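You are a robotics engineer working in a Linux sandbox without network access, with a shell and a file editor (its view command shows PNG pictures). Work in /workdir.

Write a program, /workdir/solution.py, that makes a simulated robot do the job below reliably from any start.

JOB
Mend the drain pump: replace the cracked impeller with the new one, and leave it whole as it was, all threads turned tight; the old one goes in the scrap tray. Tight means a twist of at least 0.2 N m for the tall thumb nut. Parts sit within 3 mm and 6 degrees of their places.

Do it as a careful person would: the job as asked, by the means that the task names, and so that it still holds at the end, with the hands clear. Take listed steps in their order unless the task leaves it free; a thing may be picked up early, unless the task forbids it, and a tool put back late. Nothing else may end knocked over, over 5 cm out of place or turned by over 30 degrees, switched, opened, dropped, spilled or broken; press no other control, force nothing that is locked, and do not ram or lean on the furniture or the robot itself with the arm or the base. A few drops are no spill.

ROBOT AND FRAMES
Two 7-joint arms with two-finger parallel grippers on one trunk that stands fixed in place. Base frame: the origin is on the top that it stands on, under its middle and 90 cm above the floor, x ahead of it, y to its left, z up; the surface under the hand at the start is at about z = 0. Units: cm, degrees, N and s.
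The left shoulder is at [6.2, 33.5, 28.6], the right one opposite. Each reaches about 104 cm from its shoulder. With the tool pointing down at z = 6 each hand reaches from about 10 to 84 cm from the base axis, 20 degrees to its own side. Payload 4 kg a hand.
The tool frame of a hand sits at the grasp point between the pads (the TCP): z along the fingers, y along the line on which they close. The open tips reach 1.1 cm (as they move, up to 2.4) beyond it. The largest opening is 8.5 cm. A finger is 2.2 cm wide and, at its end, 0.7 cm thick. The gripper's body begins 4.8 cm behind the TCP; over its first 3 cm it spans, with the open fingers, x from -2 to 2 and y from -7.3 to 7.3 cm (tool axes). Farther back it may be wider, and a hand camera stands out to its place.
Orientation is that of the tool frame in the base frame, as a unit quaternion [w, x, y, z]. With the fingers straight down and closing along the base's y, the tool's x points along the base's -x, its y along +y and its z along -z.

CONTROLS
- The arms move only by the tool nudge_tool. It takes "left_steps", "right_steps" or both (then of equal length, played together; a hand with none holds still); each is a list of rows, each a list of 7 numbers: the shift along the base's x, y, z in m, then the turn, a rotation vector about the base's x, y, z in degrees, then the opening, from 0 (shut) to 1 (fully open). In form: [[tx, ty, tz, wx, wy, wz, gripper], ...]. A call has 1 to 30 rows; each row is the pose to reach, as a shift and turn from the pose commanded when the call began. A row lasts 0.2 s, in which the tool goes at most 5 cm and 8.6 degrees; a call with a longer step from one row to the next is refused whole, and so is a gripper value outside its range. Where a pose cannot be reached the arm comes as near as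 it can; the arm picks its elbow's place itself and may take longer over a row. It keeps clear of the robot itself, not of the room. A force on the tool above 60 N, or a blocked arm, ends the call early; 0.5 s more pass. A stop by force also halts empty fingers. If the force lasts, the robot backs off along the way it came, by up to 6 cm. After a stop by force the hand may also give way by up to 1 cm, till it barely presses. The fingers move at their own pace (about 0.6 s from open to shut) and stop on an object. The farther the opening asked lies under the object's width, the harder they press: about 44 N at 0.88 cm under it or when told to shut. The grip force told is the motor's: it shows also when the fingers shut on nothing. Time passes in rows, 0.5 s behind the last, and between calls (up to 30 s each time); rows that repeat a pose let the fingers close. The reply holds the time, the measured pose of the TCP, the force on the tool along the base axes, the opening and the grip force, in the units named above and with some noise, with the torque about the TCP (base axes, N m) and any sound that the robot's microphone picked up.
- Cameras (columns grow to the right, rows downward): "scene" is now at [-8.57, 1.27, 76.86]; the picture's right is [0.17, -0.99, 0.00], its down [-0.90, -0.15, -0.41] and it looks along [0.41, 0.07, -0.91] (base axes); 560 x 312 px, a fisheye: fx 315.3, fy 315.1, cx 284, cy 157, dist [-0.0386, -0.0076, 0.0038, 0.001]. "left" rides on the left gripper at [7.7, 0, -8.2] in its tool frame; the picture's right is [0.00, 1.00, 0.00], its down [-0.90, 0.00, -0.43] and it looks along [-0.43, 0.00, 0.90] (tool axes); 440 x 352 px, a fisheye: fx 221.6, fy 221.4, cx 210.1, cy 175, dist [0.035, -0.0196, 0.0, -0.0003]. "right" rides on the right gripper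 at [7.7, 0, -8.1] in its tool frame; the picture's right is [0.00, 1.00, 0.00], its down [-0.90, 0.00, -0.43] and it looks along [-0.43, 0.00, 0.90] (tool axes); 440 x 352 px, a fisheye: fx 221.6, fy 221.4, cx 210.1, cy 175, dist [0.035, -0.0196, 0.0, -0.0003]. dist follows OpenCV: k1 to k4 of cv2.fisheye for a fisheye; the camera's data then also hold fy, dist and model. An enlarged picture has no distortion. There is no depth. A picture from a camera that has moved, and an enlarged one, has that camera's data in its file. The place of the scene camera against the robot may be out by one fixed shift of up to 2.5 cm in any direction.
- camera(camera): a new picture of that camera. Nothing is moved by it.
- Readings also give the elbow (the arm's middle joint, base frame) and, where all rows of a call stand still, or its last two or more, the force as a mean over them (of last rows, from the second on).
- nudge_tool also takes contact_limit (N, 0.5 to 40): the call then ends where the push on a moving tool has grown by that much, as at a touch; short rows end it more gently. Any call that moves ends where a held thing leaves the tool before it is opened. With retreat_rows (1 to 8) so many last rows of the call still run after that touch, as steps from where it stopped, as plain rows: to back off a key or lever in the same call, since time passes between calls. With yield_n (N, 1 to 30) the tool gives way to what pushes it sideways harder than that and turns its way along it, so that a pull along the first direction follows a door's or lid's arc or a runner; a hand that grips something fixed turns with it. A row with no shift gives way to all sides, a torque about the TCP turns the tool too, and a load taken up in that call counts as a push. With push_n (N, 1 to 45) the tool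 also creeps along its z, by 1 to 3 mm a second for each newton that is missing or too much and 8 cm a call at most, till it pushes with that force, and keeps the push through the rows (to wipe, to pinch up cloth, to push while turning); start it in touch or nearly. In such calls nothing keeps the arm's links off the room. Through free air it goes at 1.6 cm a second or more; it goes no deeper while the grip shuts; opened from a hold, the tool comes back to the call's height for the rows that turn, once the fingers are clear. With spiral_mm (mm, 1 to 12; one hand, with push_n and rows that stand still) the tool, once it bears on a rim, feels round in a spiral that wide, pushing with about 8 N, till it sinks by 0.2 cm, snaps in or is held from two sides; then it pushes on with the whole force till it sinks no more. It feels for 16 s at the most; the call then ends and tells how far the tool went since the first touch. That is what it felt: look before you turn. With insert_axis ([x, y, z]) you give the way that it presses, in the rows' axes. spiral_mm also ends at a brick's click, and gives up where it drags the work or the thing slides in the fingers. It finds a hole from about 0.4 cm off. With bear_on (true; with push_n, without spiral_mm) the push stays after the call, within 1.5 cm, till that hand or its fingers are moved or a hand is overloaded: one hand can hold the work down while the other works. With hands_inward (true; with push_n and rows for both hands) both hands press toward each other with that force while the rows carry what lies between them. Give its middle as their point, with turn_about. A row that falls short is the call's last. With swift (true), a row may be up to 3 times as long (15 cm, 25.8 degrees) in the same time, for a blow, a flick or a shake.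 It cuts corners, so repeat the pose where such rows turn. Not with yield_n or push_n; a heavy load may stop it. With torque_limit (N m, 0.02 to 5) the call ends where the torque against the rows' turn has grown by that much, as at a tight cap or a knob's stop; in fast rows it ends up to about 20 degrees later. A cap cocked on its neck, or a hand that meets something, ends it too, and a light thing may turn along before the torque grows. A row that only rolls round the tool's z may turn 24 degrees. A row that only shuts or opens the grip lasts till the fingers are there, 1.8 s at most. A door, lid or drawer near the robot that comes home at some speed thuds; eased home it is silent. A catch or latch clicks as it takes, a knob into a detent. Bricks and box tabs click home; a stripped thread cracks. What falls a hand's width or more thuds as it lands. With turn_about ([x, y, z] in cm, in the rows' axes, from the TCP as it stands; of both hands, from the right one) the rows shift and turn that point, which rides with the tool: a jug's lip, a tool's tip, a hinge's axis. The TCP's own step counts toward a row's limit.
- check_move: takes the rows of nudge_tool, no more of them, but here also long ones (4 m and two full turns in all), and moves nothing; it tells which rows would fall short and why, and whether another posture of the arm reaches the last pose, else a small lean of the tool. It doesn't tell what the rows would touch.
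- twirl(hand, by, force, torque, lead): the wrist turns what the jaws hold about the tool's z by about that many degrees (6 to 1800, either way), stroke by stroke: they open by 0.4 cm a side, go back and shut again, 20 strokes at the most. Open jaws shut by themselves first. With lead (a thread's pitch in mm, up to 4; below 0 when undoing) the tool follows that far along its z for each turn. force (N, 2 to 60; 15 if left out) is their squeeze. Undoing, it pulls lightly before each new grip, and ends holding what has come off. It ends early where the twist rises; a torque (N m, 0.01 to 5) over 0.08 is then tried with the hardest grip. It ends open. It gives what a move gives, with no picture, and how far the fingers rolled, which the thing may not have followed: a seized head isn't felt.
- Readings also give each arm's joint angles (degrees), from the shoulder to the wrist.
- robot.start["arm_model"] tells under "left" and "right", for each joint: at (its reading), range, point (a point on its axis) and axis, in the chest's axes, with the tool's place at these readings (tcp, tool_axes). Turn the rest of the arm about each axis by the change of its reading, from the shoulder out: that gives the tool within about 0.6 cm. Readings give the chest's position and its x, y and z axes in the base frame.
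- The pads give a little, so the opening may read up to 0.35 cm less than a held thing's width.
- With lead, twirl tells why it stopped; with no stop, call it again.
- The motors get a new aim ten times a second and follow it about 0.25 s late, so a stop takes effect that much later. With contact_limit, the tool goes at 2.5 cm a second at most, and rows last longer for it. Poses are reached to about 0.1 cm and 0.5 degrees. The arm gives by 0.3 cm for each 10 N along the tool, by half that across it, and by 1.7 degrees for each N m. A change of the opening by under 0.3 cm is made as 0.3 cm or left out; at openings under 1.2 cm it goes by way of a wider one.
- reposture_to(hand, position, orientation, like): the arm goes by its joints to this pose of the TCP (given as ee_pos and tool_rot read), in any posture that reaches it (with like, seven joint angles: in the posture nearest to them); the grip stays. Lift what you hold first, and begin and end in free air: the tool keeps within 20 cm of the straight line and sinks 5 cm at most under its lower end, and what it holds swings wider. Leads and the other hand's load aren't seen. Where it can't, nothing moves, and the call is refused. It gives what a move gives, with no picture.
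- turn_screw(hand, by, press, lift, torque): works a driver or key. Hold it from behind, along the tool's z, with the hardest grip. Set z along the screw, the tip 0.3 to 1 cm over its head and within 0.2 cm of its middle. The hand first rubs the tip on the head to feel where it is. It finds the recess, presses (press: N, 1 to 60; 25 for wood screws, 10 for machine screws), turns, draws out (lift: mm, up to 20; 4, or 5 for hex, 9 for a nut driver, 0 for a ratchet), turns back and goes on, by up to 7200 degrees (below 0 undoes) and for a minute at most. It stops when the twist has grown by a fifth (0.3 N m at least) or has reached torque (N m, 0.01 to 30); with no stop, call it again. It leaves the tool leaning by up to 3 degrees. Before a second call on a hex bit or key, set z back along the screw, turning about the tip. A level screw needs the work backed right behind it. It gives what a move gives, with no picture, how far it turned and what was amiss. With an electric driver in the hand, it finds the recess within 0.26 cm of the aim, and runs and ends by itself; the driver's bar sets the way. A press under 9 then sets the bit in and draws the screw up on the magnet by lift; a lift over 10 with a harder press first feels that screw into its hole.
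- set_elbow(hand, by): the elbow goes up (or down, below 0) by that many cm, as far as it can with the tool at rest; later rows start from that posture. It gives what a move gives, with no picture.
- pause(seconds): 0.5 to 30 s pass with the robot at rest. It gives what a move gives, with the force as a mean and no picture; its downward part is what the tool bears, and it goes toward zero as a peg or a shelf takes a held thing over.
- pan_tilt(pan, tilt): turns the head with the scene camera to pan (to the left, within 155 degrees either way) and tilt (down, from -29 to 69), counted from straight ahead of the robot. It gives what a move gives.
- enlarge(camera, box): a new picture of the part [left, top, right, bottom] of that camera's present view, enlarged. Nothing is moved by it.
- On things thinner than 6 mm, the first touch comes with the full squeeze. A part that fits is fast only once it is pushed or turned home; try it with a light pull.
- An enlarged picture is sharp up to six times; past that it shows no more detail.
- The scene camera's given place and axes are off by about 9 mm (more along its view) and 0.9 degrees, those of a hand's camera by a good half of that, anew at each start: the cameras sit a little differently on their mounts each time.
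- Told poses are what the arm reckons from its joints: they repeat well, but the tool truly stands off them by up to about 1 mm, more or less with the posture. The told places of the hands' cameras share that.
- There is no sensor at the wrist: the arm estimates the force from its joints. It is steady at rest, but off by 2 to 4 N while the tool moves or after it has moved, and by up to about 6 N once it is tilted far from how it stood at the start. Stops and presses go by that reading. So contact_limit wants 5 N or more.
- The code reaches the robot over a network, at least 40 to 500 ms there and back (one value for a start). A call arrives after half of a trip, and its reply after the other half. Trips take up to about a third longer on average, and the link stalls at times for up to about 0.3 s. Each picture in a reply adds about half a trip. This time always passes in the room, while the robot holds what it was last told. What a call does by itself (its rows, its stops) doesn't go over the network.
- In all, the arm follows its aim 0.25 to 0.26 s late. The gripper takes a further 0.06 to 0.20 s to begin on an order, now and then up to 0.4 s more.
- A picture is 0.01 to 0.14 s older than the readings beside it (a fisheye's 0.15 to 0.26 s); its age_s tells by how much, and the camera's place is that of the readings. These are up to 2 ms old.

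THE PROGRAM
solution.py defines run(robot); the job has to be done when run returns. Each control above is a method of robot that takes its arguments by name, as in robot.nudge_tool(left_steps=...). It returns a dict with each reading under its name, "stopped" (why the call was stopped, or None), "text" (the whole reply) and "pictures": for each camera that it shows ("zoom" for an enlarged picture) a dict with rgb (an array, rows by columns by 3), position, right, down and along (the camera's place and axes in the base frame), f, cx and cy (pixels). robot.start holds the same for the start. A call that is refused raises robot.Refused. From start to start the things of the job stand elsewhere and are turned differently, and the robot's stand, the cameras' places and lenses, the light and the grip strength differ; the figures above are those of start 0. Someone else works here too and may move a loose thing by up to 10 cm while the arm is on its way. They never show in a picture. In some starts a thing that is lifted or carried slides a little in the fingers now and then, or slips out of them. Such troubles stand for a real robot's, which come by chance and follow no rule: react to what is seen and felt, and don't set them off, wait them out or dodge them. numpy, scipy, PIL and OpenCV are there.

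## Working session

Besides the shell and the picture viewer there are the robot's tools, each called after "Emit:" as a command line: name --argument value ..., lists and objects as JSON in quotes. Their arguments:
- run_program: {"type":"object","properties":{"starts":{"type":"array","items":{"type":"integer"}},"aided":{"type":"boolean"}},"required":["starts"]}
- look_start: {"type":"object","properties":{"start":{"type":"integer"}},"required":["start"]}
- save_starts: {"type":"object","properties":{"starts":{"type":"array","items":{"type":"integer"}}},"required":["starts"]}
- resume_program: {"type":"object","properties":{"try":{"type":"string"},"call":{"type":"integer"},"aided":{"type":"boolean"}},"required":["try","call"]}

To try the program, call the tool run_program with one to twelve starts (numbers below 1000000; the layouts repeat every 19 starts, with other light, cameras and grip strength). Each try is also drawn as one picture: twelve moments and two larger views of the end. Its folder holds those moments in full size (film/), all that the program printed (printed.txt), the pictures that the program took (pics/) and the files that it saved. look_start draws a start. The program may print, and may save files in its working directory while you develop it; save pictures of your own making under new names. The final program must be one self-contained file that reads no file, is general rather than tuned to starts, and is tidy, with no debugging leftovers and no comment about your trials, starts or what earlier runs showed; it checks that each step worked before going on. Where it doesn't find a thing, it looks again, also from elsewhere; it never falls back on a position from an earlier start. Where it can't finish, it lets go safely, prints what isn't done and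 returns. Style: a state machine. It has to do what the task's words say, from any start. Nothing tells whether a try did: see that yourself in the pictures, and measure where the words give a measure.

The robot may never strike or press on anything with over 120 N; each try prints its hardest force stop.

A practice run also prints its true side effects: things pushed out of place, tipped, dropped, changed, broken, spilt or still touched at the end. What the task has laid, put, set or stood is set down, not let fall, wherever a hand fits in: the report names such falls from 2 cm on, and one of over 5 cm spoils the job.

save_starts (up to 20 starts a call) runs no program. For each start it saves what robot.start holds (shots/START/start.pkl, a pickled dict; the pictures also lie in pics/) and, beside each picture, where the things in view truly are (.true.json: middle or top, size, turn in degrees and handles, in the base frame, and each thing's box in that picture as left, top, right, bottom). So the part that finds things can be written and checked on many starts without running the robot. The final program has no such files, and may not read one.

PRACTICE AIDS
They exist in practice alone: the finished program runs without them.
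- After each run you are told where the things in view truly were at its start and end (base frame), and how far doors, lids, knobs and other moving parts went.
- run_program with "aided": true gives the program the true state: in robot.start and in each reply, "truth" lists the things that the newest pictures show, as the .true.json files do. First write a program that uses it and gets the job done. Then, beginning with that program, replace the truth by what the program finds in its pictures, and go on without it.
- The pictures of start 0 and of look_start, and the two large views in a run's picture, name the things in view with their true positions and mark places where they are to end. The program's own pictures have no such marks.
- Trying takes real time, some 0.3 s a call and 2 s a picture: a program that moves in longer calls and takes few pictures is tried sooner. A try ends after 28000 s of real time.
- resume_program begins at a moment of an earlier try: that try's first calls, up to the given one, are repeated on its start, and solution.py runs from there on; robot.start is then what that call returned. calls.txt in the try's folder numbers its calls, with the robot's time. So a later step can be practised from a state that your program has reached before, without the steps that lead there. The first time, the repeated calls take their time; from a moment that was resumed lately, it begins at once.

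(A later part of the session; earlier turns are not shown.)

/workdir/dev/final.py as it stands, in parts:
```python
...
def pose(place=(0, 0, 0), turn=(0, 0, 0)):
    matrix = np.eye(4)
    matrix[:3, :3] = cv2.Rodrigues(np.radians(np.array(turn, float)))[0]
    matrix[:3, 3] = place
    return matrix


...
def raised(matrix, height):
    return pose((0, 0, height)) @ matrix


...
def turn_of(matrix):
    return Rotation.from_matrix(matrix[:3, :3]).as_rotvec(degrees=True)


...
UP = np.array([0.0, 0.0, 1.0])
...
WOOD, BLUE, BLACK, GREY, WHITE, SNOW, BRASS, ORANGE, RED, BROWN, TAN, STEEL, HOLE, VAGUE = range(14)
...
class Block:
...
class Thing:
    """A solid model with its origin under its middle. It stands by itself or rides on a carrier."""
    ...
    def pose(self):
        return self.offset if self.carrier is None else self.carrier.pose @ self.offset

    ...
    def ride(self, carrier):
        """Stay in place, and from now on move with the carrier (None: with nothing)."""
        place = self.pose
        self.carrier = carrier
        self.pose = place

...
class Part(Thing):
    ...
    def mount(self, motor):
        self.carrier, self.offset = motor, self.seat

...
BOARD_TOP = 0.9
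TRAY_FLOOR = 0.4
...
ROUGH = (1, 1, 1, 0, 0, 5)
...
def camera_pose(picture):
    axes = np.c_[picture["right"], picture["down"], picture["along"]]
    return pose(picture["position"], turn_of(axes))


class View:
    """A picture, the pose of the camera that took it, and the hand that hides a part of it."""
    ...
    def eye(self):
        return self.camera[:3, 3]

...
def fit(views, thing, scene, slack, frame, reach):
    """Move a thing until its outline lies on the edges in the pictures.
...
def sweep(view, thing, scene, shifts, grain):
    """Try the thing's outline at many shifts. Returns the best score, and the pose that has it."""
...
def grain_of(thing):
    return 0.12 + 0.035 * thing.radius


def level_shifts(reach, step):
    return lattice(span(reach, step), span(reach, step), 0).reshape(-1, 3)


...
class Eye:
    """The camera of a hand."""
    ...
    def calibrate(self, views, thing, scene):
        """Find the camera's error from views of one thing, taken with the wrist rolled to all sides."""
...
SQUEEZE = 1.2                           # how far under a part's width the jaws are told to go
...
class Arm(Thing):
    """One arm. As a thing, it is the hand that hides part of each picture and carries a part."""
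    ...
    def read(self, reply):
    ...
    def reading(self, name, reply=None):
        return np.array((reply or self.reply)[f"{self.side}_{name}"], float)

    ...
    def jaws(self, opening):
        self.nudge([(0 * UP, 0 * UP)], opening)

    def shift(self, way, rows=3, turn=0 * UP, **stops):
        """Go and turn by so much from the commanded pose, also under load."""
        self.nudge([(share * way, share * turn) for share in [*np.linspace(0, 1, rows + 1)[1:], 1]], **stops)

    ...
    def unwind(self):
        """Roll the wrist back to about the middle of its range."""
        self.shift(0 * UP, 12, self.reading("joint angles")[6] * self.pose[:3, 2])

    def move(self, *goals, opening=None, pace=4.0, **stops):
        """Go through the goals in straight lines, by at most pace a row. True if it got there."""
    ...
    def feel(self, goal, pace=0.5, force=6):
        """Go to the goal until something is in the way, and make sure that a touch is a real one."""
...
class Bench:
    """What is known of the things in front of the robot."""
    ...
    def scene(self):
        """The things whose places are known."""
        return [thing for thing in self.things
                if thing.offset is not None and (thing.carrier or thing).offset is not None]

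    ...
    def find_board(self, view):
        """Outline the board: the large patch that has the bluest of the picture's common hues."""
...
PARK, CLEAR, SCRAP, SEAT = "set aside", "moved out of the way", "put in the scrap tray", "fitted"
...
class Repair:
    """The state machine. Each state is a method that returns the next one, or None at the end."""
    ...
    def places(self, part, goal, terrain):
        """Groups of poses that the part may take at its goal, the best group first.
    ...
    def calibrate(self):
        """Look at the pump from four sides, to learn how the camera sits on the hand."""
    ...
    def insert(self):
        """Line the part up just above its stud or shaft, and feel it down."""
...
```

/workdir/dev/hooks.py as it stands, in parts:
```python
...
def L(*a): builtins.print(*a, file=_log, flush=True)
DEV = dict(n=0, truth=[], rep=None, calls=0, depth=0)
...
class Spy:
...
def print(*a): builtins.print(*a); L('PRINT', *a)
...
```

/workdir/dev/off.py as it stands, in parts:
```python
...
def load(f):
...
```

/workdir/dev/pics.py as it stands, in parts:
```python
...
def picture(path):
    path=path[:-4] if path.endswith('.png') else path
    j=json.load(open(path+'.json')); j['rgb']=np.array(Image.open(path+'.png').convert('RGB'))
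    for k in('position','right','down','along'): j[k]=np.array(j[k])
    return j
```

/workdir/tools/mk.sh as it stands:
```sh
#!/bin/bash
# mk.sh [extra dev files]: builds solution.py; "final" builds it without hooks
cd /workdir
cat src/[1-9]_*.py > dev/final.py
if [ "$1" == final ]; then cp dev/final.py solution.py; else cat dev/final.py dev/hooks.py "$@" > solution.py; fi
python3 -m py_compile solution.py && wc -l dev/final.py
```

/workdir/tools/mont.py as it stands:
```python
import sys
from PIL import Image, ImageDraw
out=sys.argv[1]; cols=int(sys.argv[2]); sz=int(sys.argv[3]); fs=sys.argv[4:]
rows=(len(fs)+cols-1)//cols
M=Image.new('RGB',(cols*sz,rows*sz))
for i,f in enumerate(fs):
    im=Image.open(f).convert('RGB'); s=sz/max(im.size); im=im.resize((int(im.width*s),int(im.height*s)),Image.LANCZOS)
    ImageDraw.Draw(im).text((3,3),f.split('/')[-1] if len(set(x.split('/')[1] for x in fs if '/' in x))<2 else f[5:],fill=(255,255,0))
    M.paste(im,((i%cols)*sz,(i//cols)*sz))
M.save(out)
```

```bash
cd /workdir && R=runs/035_start; python3 tools/mont.py /tmp/m1.png 8 200 ${R}3009/pics/{070_zoom,074_zoom,095_zoom,097_zoom,099_zoom,101_right,102_zoom,104_zoom,106_zoom,109_zoom,111_zoom,114_zoom,350_zoom,360_zoom,382_zoom,433_zoom}.png ${R}3002/pics/{229_zoom,233_zoom,247_right,248_zoom,256_zoom,259_zoom,265_zoom,432_zoom}.png ${R}3003/pics/{223_zoom,233_zoom,246_zoom,248_zoom,251_zoom,264_right,265_zoom,450_zoom}.png ${R}3008/pics/{215_zoom,225_zoom,234_zoom,245_zoom}.png ${R}2068/pics/{238_zoom,256_zoom,262_zoom,277_zoom,279_zoom,286_zoom,289_zoom,295_zoom,300_zoom,310_zoom,430_zoom}.png
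```

```text
(no output)
```

View /tmp/m1.png

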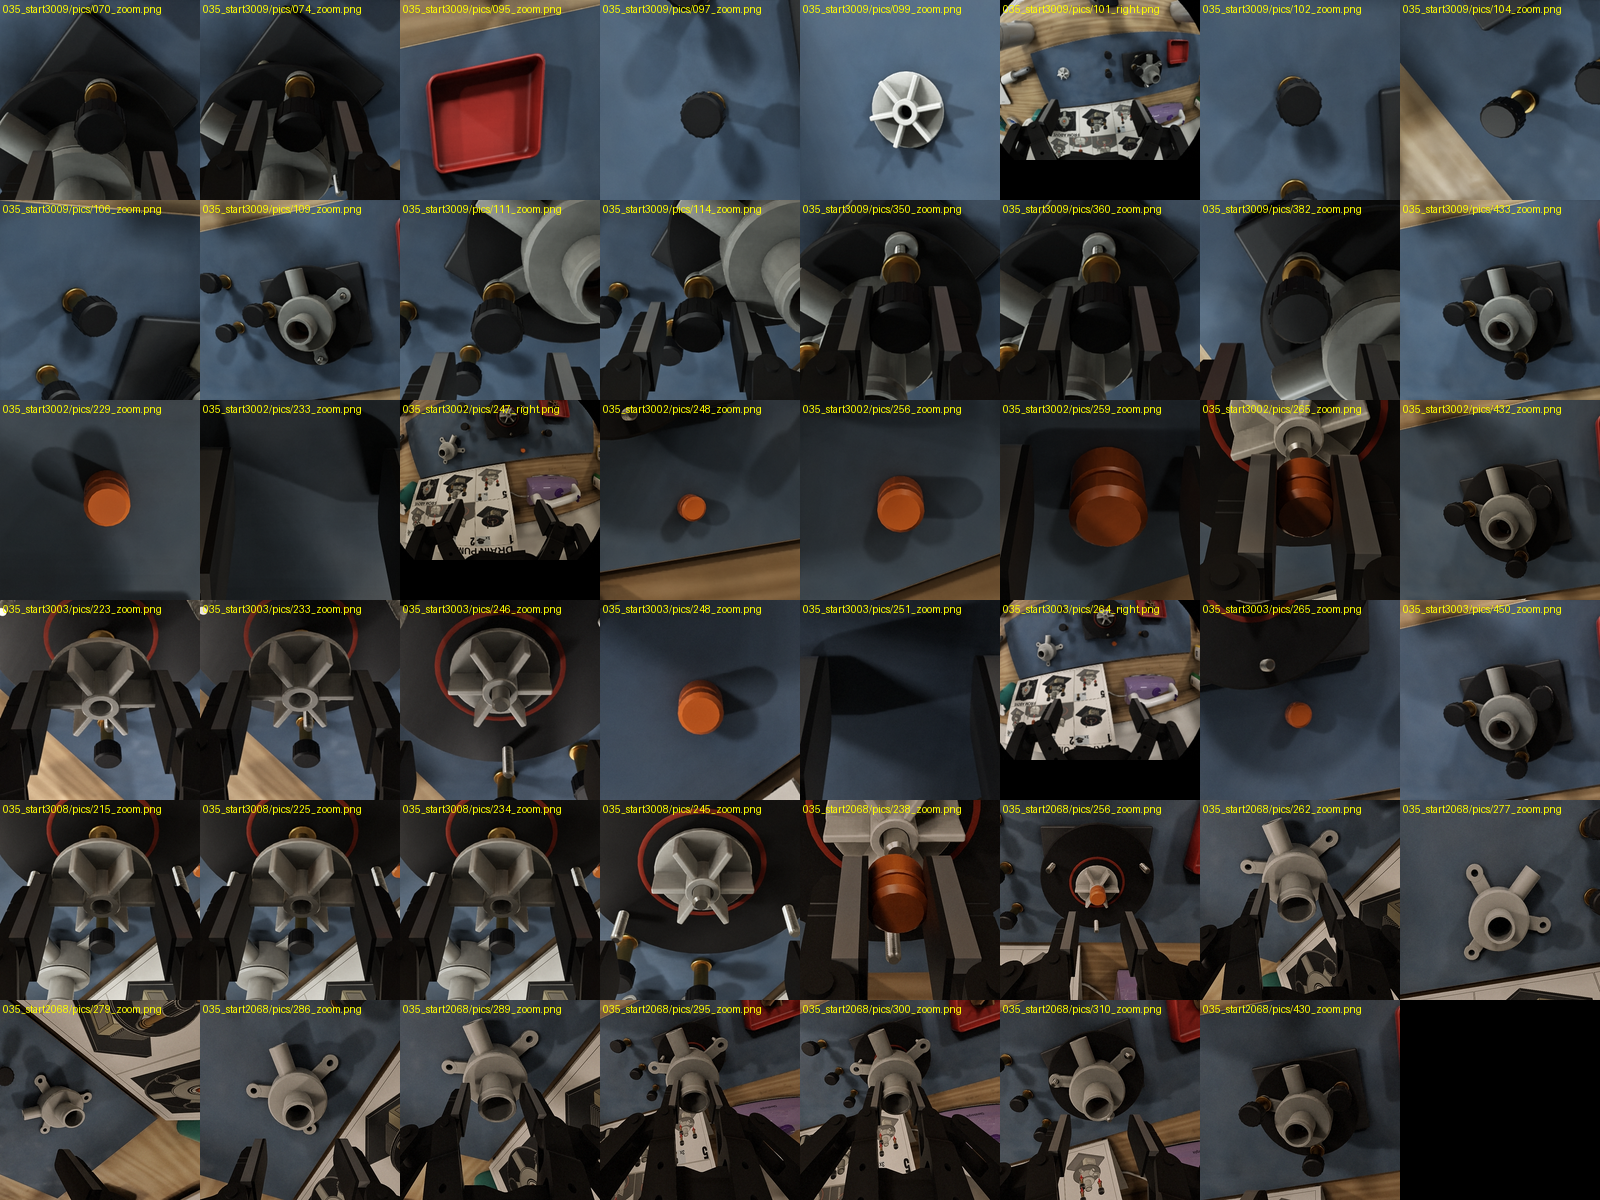

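```bash
cd /workdir && grep -n "^class Eye" -A75 src/2_sight.py; cat dev/pics.py; grep -n "^class View" -A22 src/2_sight.py; grep -n "^class Thing" -A62 src/1_shapes.py; sed -n 1,12p dev/casts.py
```

```text
232:class Eye:
233-    """The camera of a hand."""
234-
235-    def __init__(self, robot, arm):
236-        self.robot, self.arm = robot, arm
237-        self.lens = robot.start["pictures"][arm.side]
238-        self.mount = inv(arm.pose) @ camera_pose(self.lens)
239-        self.error = np.eye(4)          # the camera's true pose in the frame of its told one
240-
241-    def view(self, reply):
242-        picture = next(iter(reply["pictures"].values()))
243-        self.arm.pose = camera_pose(picture) @ inv(self.mount)
244-        return View(picture, camera_pose(picture) @ self.error, self.arm)
245-
246-    def whole(self):
247-        return self.view(self.robot.camera(camera=self.arm.side))
248-
249-    def zoom(self, point, radius):
250-        wide = View(self.lens, self.arm.pose @ self.mount @ self.error, self.arm)
251-        frame = np.array(wide.image.shape[1::-1])
252-        half = int(np.clip(radius / wide.pixel_size(point), frame[0] / 12, 140))
253-        middle = np.clip(wide.project(point), half, frame - half)
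254-        box = [int(corner) for corner in (*(middle - half), *(middle + half))]
255-        return self.view(self.robot.enlarge(camera=self.arm.side, box=box))
256-
257-    def calibrate(self, views, thing, scene):
258-        """Find the camera's error from views of one thing, taken with the wrist rolled to all sides."""
259-        slack, so_far = np.r_[STANDING, CAMERA_PLAY], np.zeros(12)
260-        for reach in (0.6, 0.4, 0.25, 0.15, 0.08, 0.08):
261-            found = []
262-            for view in views:
263-                view.camera = camera_pose(view.picture) @ self.error
264-                edges = outline(view, thing, scene)
265-                levers = np.c_[leverage(edges, thing.pose), -leverage(edges, view.camera)]
266-                found.append((levers, *measure(view, edges, reach)))
267-            levers, offsets, weights = map(np.concatenate, zip(*found))
268-            motion = solve(levers, offsets, weights, slack, so_far, reach)
269-            thing.pose = thing.pose @ pose(motion[:3], motion[3:6])
270-            self.error, so_far = self.error @ pose(motion[6:9], motion[9:]), so_far + motion
271-        return np.mean(weights * (abs(offsets - levers @ motion) < 0.08))
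272-
273-
import sys, json, numpy as np
from PIL import Image
def picture(path):
    path=path[:-4] if path.endswith('.png') else path
    j=json.load(open(path+'.json')); j['rgb']=np.array(Image.open(path+'.png').convert('RGB'))
    for k in('position','right','down','along'): j[k]=np.array(j[k])
    return j
23:class View:
24-    """A picture, the pose of the camera that took it, and the hand that hides a part of it."""
25-
26-    def __init__(self, picture, camera, hand):
27-        self.picture, self.camera, self.hand = picture, camera, copy.copy(hand)
28-        self.image = cv2.GaussianBlur(np.sqrt(picture["rgb"].astype(np.float32)), (0, 0), 0.8)
29-
30-    @property
31-    def eye(self):
32-        return self.camera[:3, 3]
33-
34-    def project(self, points):
35-        lens, seen = self.picture, apply(inv(self.camera), points)
36-        if lens.get("model") == "fisheye":
37-            aside = np.hypot(seen[..., 0], seen[..., 1]) + 1e-9
38-            angle = np.arctan2(aside, seen[..., 2])
39-            scale = angle * np.polyval([*lens["dist"][::-1], 1], angle * angle) / aside
40-        else:
41-            scale = 1 / np.maximum(seen[..., 2], 1e-3)
42-        focal, centre = [lens["f"], lens.get("fy", lens["f"])], [lens["cx"], lens["cy"]]
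43-        return seen[..., :2] * scale[..., None] * focal + centre
44-
45-    def shows(self, points):
169:class Thing:
170-    """A solid model with its origin under its middle. It stands by itself or rides on a carrier."""
171-
172-    def __init__(self, name, solids, radius, height, paints=(), repeats=360):
173-        self.name, self.solids, self.radius, self.height = name, solids, radius, height
174-        self.paints = paints            # the colours that give it away from afar
175-        self.repeats = repeats          # it looks the same after this turn; 0 if it is round
176-        self.size = np.hypot(radius, height / 2) + 0.1
177-        self.rests = [np.eye(4)]        # the ways in which it can lie on a level top
178-        self.leanings = []              # ways in which it may lean on something
179-        self.carrier, self.offset = None, None
180-        self.last = None                # its pose before it was lost from sight
181-
182-    @property
183-    def pose(self):
184-        return self.offset if self.carrier is None else self.carrier.pose @ self.offset
185-
186-    @pose.setter
187-    def pose(self, matrix):
188-        self.offset = matrix if self.carrier is None else inv(self.carrier.pose) @ matrix
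189-
190-    @property
191-    def middle(self):
192-        return apply(self.pose, UP * self.height / 2)
193-
194-    def ride(self, carrier):
195-        """Stay in place, and from now on move with the carrier (None: with nothing)."""
196-        place = self.pose
197-        self.carrier = carrier
198-        self.pose = place
199-
200-    def lose(self):
201-        self.last = self.pose
202-        self.carrier, self.offset = None, None
203-
204-
205-Grip = namedtuple("Grip", "width gape level past endwise", defaults=[False])
206-
207-
208-class Part(Thing):
209-    """A thing to be handled.
210-
211-    grip: its width between the pads, the opening to come at it with, the height on its axis that
212-    the pads aim at, and how far the finger tips go past that point. A short part that lies on its
213-    side can also be taken by its ends.
214-    seat: its pose in the motor's frame. entry: how far above the seat it meets its stud or shaft.
215-    """
216-
217-    def __init__(self, *model, grip, seat, entry):
218-        super().__init__(*model)
219-        self.grip, self.seat, self.entry = grip, seat, entry
220-        self.tipped = False             # it didn't stand upright when the hand last went for it
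221-        self.steady, self.grips = 0, [grip]
222-        if self.height < 6:
223-            self.grips.append(Grip(self.height - 0.1, self.height + 1.2, self.height / 2, 0.6, endwise=True))
224-
225-    def mount(self, motor):
226-        self.carrier, self.offset = motor, self.seat
227-
228-    def tipping(self, rests, leanings, steady):
229-        """Add the ways in which the part lies and leans. Let go at a tilt under steady, it rights itself."""
230-        self.steady = steady
231-        points = np.vstack([apply(solid.at, edge) for solid in self.solids for edge, _ in solid.edges(UP, 0.2)])
# colour, brightness and sharpness of the right camera's first picture, per start
import sys,glob,os; sys.path.insert(0,'/workdir/dev')
from final import *; from pics import picture
np.set_printoptions(precision=2,suppress=True,linewidth=170)
hand=Thing('hand',[],1,0); hand.pose=pose((0,0,500))
SHIFT={3:(5,0),4:(5,0),12:(5,0),16:(5,0),6:(-.3,.5),10:(3.7,5.5),14:(0,5),17:(-1.5,.5),18:(-1.3,.4)}
def starts():
    out={}
    for d in glob.glob('/workdir/shots/*'):
        if os.path.exists(d+'/pics/000_right.png'): out[int(d.split('/')[-1])]=d+'/pics/000_right'
    for d in glob.glob('/workdir/runs/02[3-9]_start*')+glob.glob('/workdir/runs/03*_start*'):
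        if not d.split('/')[-1].startswith('026'): out.setdefault(int(d.split('start')[-1]),d+'/pics/000_right')
```

```bash
cd /workdir && python3 - <<'E'
import sys; sys.path.insert(0,'dev')
from final import *; from pics import picture
np.set_printoptions(precision=3,suppress=True)
R='runs/033_start2068/pics/'
hand=Thing('hand',[],1,0); hand.pose=pose((0,0,500))
b=Bench(hand); v=picture(R+'005_right'); print(b.find_board(View(v,camera_pose(v),hand)))
m=b.motor; m.pose=pose((33.5,11,BOARD_TOP)); views=[];places=[]; grain=grain_of(m)
for n in('010','012','015','017'):
    p=picture(R+n+'_zoom'); view=View(p,camera_pose(p),hand); scene=b.scene()
    m.pose=sweep(view,m,scene,level_shifts(3,grain),grain)[1]; print(fit([view],m,scene,ROUGH,pose(m.middle),0.8))
    views.append(view); places.append(m.pose[:3,3])
middle=np.r_[np.mean(places,axis=0)[:2],BOARD_TOP]; m.pose=pose(middle,turn_of(m.pose))
e=Eye.__new__(Eye); e.error=pose(np.mean([(middle-p)@v.camera[:3,:3] for v,p in zip(views,places)],axis=0))
print(e.calibrate(views,m,b.scene()),e.error[:3,3],turn_of(e.error),m.middle)
open('dev/x7.py','w').write(f'''
def run(robot):
    spy = Spy(robot); spy.start = dict(robot.start); spy.start['pictures'] = robot.camera(camera='right')['pictures']
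    DEV['rep'] = rep = Repair(spy); b, arm = rep.bench, rep.arm
    rep.eye.error = np.array({e.error.tolist()})
    b.board.pose = np.array({b.board.pose.tolist()}); b.board.solids = [Block(BLUE, *{np.array(b.board.solids[0].corners).tolist()})]
    b.motor.pose = np.array({m.pose.tolist()}); b.tray.pose = pose((28.5, 30, BOARD_TOP))
    for part, x, y, yaw in ((b.nuts[0], 33.5, -2.6, 0), (b.nuts[1], 40.6, -2.4, 0), (b.nuts[2], 26.3, -2.4, 0), (b.housing, 40.95, -12.85, -40)):
        part.carrier = None; part.pose = pose((x, y, BOARD_TOP), yaw * UP)
    b.old.carrier = None; b.old.pose = pose((28.5, 30.1, BOARD_TOP + TRAY_FLOOR), 40 * UP)
    b.new.mount(b.motor)
    b.cap.carrier = None; b.cap.pose = pose((33.4, 11.0, 10.55)); b.cap.ride(arm); arm.load = b.cap; arm.opening = 1.59 - SQUEEZE
    rep.hold = inv(b.cap.offset); rep.tasks = [(b.cap, SEAT)]; rep.goal = SEAT; rep.tries[rep.tasks[0]] = 1
    def start():
        arm.feel(raised(arm.pose, -1.6), pace=0.15)
        return rep.press
    rep.survey = start
    rep.run(); L('END', rep.arm.reply['clock'])
''')
E
tools/mk.sh dev/x7.py
```

```text
True
(np.float64(0.9344427769978668), 413)
(np.float64(0.9478374260460046), 386)
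(np.float64(0.9077866624071635), 394)
(np.float64(0.9166010169027355), 397)
0.9449089983508095 [-0.655 -0.092  1.099] [-0.201  0.102 -0.003] [33.416 10.93   5.4  ]
1513 dev/final.py
```

Emit:
resume_program --try "033_start2068" --call 222 --aided true

```text
start 2068: the program ran to its end; ended at 1082 s after 64 calls; force stops 0; side effects: none; picture: runs/036_start2068/film.png
truly, at the start (base frame, cm): pump motor middle [33.5, 11.0, 5.4], turned -90.0 degrees; new impeller middle [31.5, -20.0, 1.8], turned -90.0 degrees; pump housing middle [33.6, 11.0, 10.4], turned -90.0 degrees; tall thumb nut middle [38.9, 11.0, 9.9], turned -90.0 degrees; tall thumb nut middle [31.2, 15.9, 9.9], turned -90.0 degrees; tall thumb nut middle [31.2, 6.1, 9.9], turned -90.0 degrees; scrap top [28.5, 30.0, 1.3], turned -90.0 degrees; starch trigger middle [45.4, 60.3, 18.1], turned to -0.0 degrees (shut 0.0, open 20.0); stain remover trigger middle [61.5, 59.7, 18.1], turned to -0.0 degrees (shut 0.0, open 20.0); starch spray bottle middle [48.9, 61.0, 11.6], turned -170.0 degrees; leaflet middle [59.0, -12.8, 13.7], turned -90.0 degrees; blue project board middle [34.5, 11.0, 0.5], turned -90.0 degrees; iron heat dial middle [62.5, 28.5, 7.9], turned to 0.0 degrees (shut 0.0, open 270.0); stain remover spray bottle middle [64.9, 60.9, 11.6], turned -160.0 degrees; iron plug middle [72.8, -5.0, 17.2], turned -90.0 degrees; clothes brush middle [31.0, 61.0, 1.8], turned -176.0 degrees
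truly, at the end (base frame, cm): pump motor middle [33.5, 11.0, 5.4], turned -90.0 degrees; new impeller middle [33.5, 11.0, 8.2], turned -90.0 degrees; pump housing middle [41.0, -12.9, 4.2], turned -130.0 degrees; shaft cap middle [33.5, 11.0, 9.9], turned -129.0 degrees; tall thumb nut middle [33.5, -2.6, 3.2], turned -39.0 degrees; tall thumb nut middle [40.6, -2.4, 3.2], turned -88.0 degrees; tall thumb nut middle [26.3, -2.4, 3.2], turned -67.0 degrees; cracked impeller middle [28.5, 30.1, 2.2], turned -50.0 degrees; scrap top [28.5, 30.0, 1.3], turned -90.0 degrees; starch trigger middle [45.4, 60.3, 18.1], turned to -0.0 degrees (shut 0.0, open 20.0); starch spray bottle middle [48.9, 61.0, 11.6], turned -170.0 degrees; blue project board middle [34.5, 11.0, 0.5], turned -90.0 degrees; scrap tray middle [28.5, 30.0, 2.3], turned -90.0 degrees; clothes brush middle [31.0, 61.0, 1.8], turned -176.0 degrees; stain remover trigger middle [61.5, 59.7, 18.1], turned to -0.0 degrees (shut 0.0, open 20.0); iron heat dial middle [62.5, 28.5, 7.9], turned to 0.0 degrees (shut 0.0, open 270.0)
truly, parts that move: starch trigger turns from 0 (shut) to 20 (open) degrees: -0 at the start, -0 to -0 on the way, -0 at the end; stain remover trigger turns from 0 (shut) to 20 (open) degrees: -0 at the start, -0 to -0 on the way, -0 at the end; iron heat dial turns from 0 (shut) to 270 (open) degrees: 0 at the start, 0 to 0 on the way, 0 at the end; steamer lid turns from 0 (shut) to 95 (open) degrees: -0 at the start, -0 to -0 on the way, -0 at the end
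```

```bash
cd /workdir && grep -h "^==\|snap\|see_load\|PRINT" runs/036_start2068/log.txt | cut -c1-200; cat > dev/x8.py <<'E'
def run(robot):
    spy = Spy(robot); arm = Arm(spy, 'right')
    def yaw(tag):
        spy.camera(camera='right')
        t = min([x for x in DEV['truth'] if x['name'] == 'tall thumb nut'], key=lambda x: norm(np.array(x['centre']) - arm.pose[:3, 3]))
        L('YAW', tag, t['yaw'], t['centre'], 'Tz', arm.reading('ft_torque')[2])
    L(robot.start['text'][-400:]); yaw('start'); arm.unwind(); arm.jaws(0); arm.read(spy.pause(seconds=0.6)); yaw('gripped')
    for k in range(10):
        arm.shift(0 * UP, 3, -3 * UP); arm.read(spy.pause(seconds=0.6)); yaw(f'clockwise {3 * k + 3}')
        if abs(arm.reading('ft_torque')[2]) > 0.8: break
    arm.jaws(4); yaw('open'); arm.move(raised(arm.pose, 8))
E
tools/mk.sh dev/x8.py
```

```text
== press [shaft cap fitted] goal fitted tries 1 t 1004 call 1
== lift [shaft cap fitted] goal set aside tries 2 t 1014 call 10
== carry [shaft cap fitted] goal set aside tries 2 t 1016 call 11
  #1 see_load shaft cap True 0.85/127 0.88/134 0.88/134 0.88/131 at [44.65  6.83 12.19] yaw -40.2 tilt 0.4 | err [-0.05 -0.07 -0.01] true yaw -79 tilt 1 inhand [ 0.09 -0.07  2.13] turn [-0.    0.    0
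== set_down [shaft cap fitted] goal set aside tries 2 t 1020 call 15
== approach [shaft cap fitted] goal set aside tries 2 t 1035 call 23
== grip [shaft cap fitted] goal fitted tries 3 t 1036 call 26
== lift [shaft cap fitted] goal fitted tries 3 t 1045 call 30
== carry [shaft cap fitted] goal fitted tries 3 t 1047 call 31
  #7 see_load shaft cap True 0.90/131 0.91/132 0.91/132 0.90/134 at [33.37 10.83 11.86] yaw -0.0 tilt 0.4 | err [-0.13 -0.07  0.06] true yaw -39 tilt 0 inhand [ 0.01 -0.07  2.7 ] turn [-0.04 -0.11  0.
== insert [shaft cap fitted] goal fitted tries 3 t 1051 call 36
  #10 see_load shaft cap True 0.82/132 0.83/132 0.84/132 0.84/132 at [33.35 10.92 11.14] yaw -0.1 tilt 0.4 | err [-0.05 -0.08  0.04] true yaw -39 tilt 0 inhand [ 0.01 -0.07  2.7 ] turn [-0.04 -0.11  0
== press [shaft cap fitted] goal fitted tries 3 t 1063 call 44
   .47 t1066 2r [-0.  -0.  -0.2] [0. 0. 0.] g0.4  -> p[33.43, 11.02, 11.87] F[-1.1, -2.0, 12.5] Tz-0.15 w1.61 J7 107 J3 -24 heard: snap
== confirm [shaft cap fitted] goal fitted tries 3 t 1068 call 48
== inspect [] goal fitted tries 0 t 1070 call 52
== review [cracked impeller put in the scrap tray] goal fitted tries 0 t 1070 call 52
1513 dev/final.py
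```

Emit:
resume_program --try "035_start3009" --call 345 --aided true

```text
start 3009: the program ran to its end; ended at 1606 s after 38 calls; force stops 0; side effects: none; picture: runs/037_start3009/film.png
truly, at the start (base frame, cm): pump motor middle [28.5, 11.0, 5.4], turned -90.0 degrees; new impeller middle [26.5, -20.0, 1.8], turned -90.0 degrees; pump housing middle [28.6, 11.0, 10.4], turned -90.0 degrees; shaft cap middle [28.5, 11.0, 9.9], turned -90.0 degrees; tall thumb nut middle [33.9, 11.0, 9.9], turned -90.0 degrees; tall thumb nut middle [26.2, 15.9, 9.9], turned -90.0 degrees; tall thumb nut middle [26.2, 6.1, 9.9], turned -90.0 degrees; cracked impeller middle [28.5, 11.0, 8.2], turned -90.0 degrees; scrap top [23.5, 30.0, 1.3], turned -90.0 degrees; starch trigger middle [40.4, 60.3, 18.1], turned to -0.0 degrees (shut 0.0, open 20.0); stain remover trigger middle [56.5, 59.7, 18.1], turned to -0.0 degrees (shut 0.0, open 20.0); starch spray bottle middle [43.9, 61.0, 11.6], turned -170.0 degrees; stain remover spray bottle middle [59.9, 60.9, 11.6], turned -160.0 degrees; leaflet middle [54.0, -12.8, 13.7], turned -90.0 degrees; iron plug middle [67.8, -5.0, 17.2], turned -90.0 degrees; blue project board middle [29.5, 11.0, 0.5], turned -90.0 degrees
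truly, at the end (base frame, cm): pump motor middle [28.3, 11.2, 5.4], turned -91.0 degrees; new impeller middle [28.4, 11.3, 8.2], turned -91.0 degrees; pump housing middle [28.5, 11.3, 10.4], turned -91.0 degrees; tall thumb nut middle [28.6, -2.6, 3.2], turned -50.0 degrees; tall thumb nut middle [26.1, 16.2, 9.9], turned 165.0 degrees; tall thumb nut middle [26.0, 6.4, 9.9], turned -132.0 degrees; cracked impeller middle [23.6, 30.1, 2.2], turned -50.0 degrees; scrap top [23.5, 30.0, 1.3], turned -90.0 degrees; starch trigger middle [40.4, 60.3, 18.1], turned to -0.0 degrees (shut 0.0, open 20.0); blue project board middle [29.5, 11.0, 0.5], turned -90.0 degrees; scrap tray middle [23.5, 30.0, 2.3], turned -90.0 degrees; starch spray bottle middle [43.9, 61.0, 11.6], turned -170.0 degrees; stain remover trigger middle [56.5, 59.7, 18.1], turned to -0.0 degrees (shut 0.0, open 20.0); clothes brush middle [26.0, 61.0, 1.8], turned -176.0 degrees; iron heat dial middle [57.5, 28.5, 7.9], turned to 0.0 degrees (shut 0.0, open 270.0); stain remover spray bottle middle [59.9, 60.9, 11.6], turned -160.0 degrees
truly, parts that move: starch trigger turns from 0 (shut) to 20 (open) degrees: -0 at the start, -0 to -0 on the way, -0 at the end; stain remover trigger turns from 0 (shut) to 20 (open) degrees: -0 at the start, -0 to -0 on the way, -0 at the end; iron heat dial turns from 0 (shut) to 270 (open) degrees: 0 at the start, 0 to 0 on the way, 0 at the end; steamer lid turns from 0 (shut) to 95 (open) degrees: -0 at the start, -0 to -0 on the way, -0 at the end; steam button slides from 0 (shut) to 3 (open) mm: -0 at the start, -0 to -0 on the way, -0 at the end
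```

```bash
cd /workdir && tools/mk.sh final; md5sum solution.py runs/035_start3010/solution.py; grep -h "YAW\|stopped\|heard" runs/037_start3009/log.txt | cut -c1-260; grep -n -i "start [0-9]\|trial\|debug\|truth\|open(\|pickle\|imwrite\|TODO" solution.py; grep -n "print(" solution.py; sed -n 1,32p solution.py
```

```text
1513 dev/final.py
35f328873d3e5c2497d1e502bc0a8ca3  solution.py
35f328873d3e5c2497d1e502bc0a8ca3  runs/035_start3010/solution.py
stopped: the twist at the wrist rose to the torque asked for
YAW start 172.0 [26.0, 15.9, 9.9] Tz 0.02
YAW gripped 172.0 [26.0, 15.9, 9.9] Tz -0.08
YAW clockwise 3 169.0 [26.1, 16.0, 9.9] Tz 0.33
YAW clockwise 6 167.0 [26.1, 16.0, 9.9] Tz 0.46
YAW clockwise 9 167.0 [26.1, 16.0, 9.9] Tz 0.51
YAW clockwise 12 166.0 [26.1, 16.0, 9.9] Tz 0.37
YAW clockwise 15 166.0 [26.1, 16.0, 9.9] Tz 0.38
YAW clockwise 18 165.0 [26.1, 16.1, 9.9] Tz 0.21
YAW clockwise 21 165.0 [26.1, 16.1, 9.9] Tz 0.19
YAW clockwise 24 165.0 [26.1, 16.1, 9.9] Tz 0.1
YAW clockwise 27 165.0 [26.1, 16.1, 9.9] Tz 0.08
YAW clockwise 30 165.0 [26.1, 16.1, 9.9] Tz -0.13
YAW open 165.0 [26.1, 16.2, 9.9] Tz -0.04
929:                print(f"Stopping: {trouble}")
932:            print(f"Not done: the {part.name} is not {goal}.")
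"""Mend the drain pump with the right arm.

Every part has a small solid model. The model's outline is fitted to the hand camera's pictures,
which tells where a part is: on the board, on the pump or between the fingers. A state machine
(Repair) takes the parts one by one to their goals, and checks each step by sight, feel or sound.

Lengths are in cm and angles in degrees. A pose is a 4 x 4 matrix, in the base frame unless stated.
"""
import copy
import itertools
from collections import Counter, namedtuple

import cv2
import numpy as np
from numpy.linalg import inv, norm
from scipy import ndimage
from scipy.spatial.transform import Rotation


# ---------------------------------------------------------------------------------------- geometry

def pose(place=(0, 0, 0), turn=(0, 0, 0)):
    matrix = np.eye(4)
    matrix[:3, :3] = cv2.Rodrigues(np.radians(np.array(turn, float)))[0]
    matrix[:3, 3] = place
    return matrix


def spin(angle):
    return pose(turn=(0, 0, angle))
```

View /workdir/runs/035_start3009/film.png

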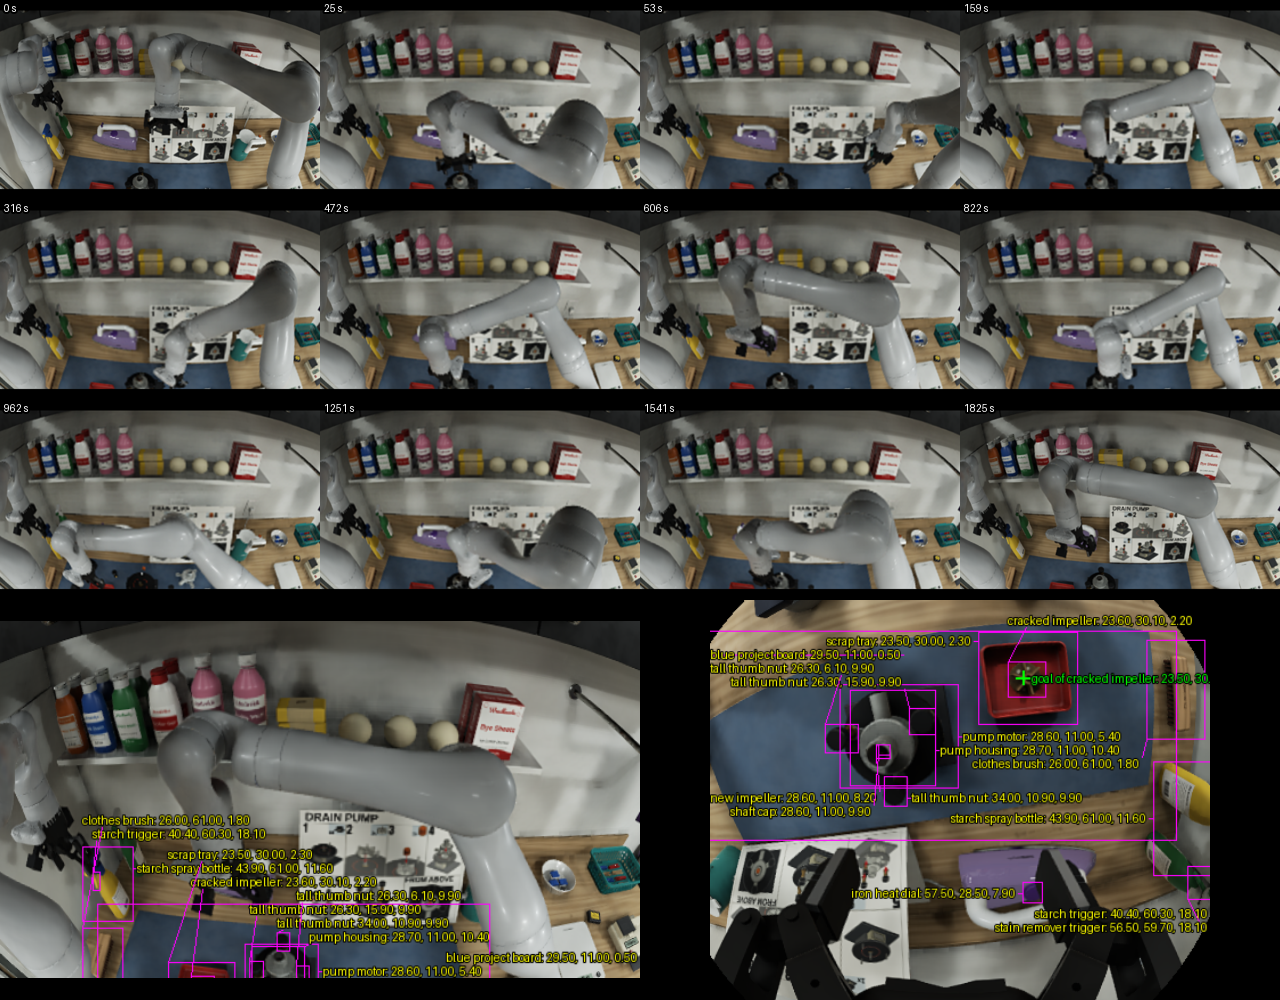

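```bash
cd /workdir && for s in 2074 3004 3005 3006 3010; do echo -n "$s:$(ls runs/035_start$s/pics/*.png | wc -l) "; done; echo; echo 2068; sed -n 232,252p runs/035_start2068/calls.txt | awk '{printf "%s:%s:%s ", $1,$2,substr($4,1,3)}'; echo; echo 3009; sed -n 66,82p runs/035_start3009/calls.txt | awk '{printf "%s:%s:%s ", $1,$2,substr($4,1,3)}'; echo; python3 - <<'E'
import json,numpy as np
for f in('035_start2068/pics/259_zoom','035_start2068/pics/262_zoom','035_start2068/pics/286_zoom','035_start2068/pics/289_zoom'):
    print(f,np.round(json.load(open(f'runs/{f}.json'))['position'],1))
E
python3 tools/mont.py /tmp/m1.png 4 400 runs/035_start2068/pics/{260_right,262_zoom,276_right,289_zoom}.png; md5sum solution.py
```

```text
2074:116 3004:116 3005:116 3006:116 3010:116 
2068
232:1006.3:enl 233:1009.1:nud 234:1009.4:enl 235:1009.8:cam 236:1013.8:nud 237:1014.0:enl 238:1015.3:nud 239:1016.6:nud 240:1018.9:nud 241:1020.6:nud 242:1021.9:nud 243:1024.9:nud 244:1025.3:enl 245:1025.8:enl 246:1027.9:nud 247:1028.2:enl 248:1028.6:enl 249:1029.0:enl 250:1031.1:nud 251:1031.3:cam 252:1031.8:enl 
3009
66:473.1:nud 67:541.8:twi 68:543.0:nud 69:561.6:twi 70:563.1:nud 71:566.5:nud 72:568.4:nud 73:569.8:nud 74:572.7:nud 75:573.8:nud 76:576.1:nud 77:576.3:enl 78:578.2:nud 79:578.4:enl 80:580.5:nud 81:580.7:enl 82:582.6:nud 
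035_start2068/pics/259_zoom [36.7 -6.4 22.4]
035_start2068/pics/262_zoom [36.6 -6.3 15.6]
035_start2068/pics/286_zoom [37.7 -6.5 22.3]
035_start2068/pics/289_zoom [37.8 -6.3 15.6]
35f328873d3e5c2497d1e502bc0a8ca3  solution.py
```

View /tmp/m1.png

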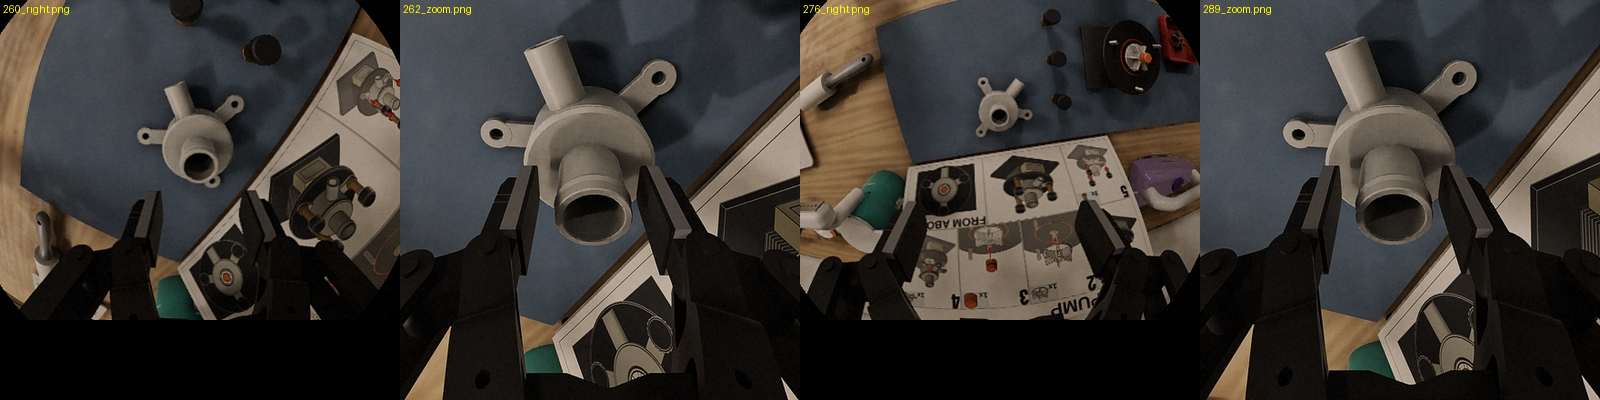

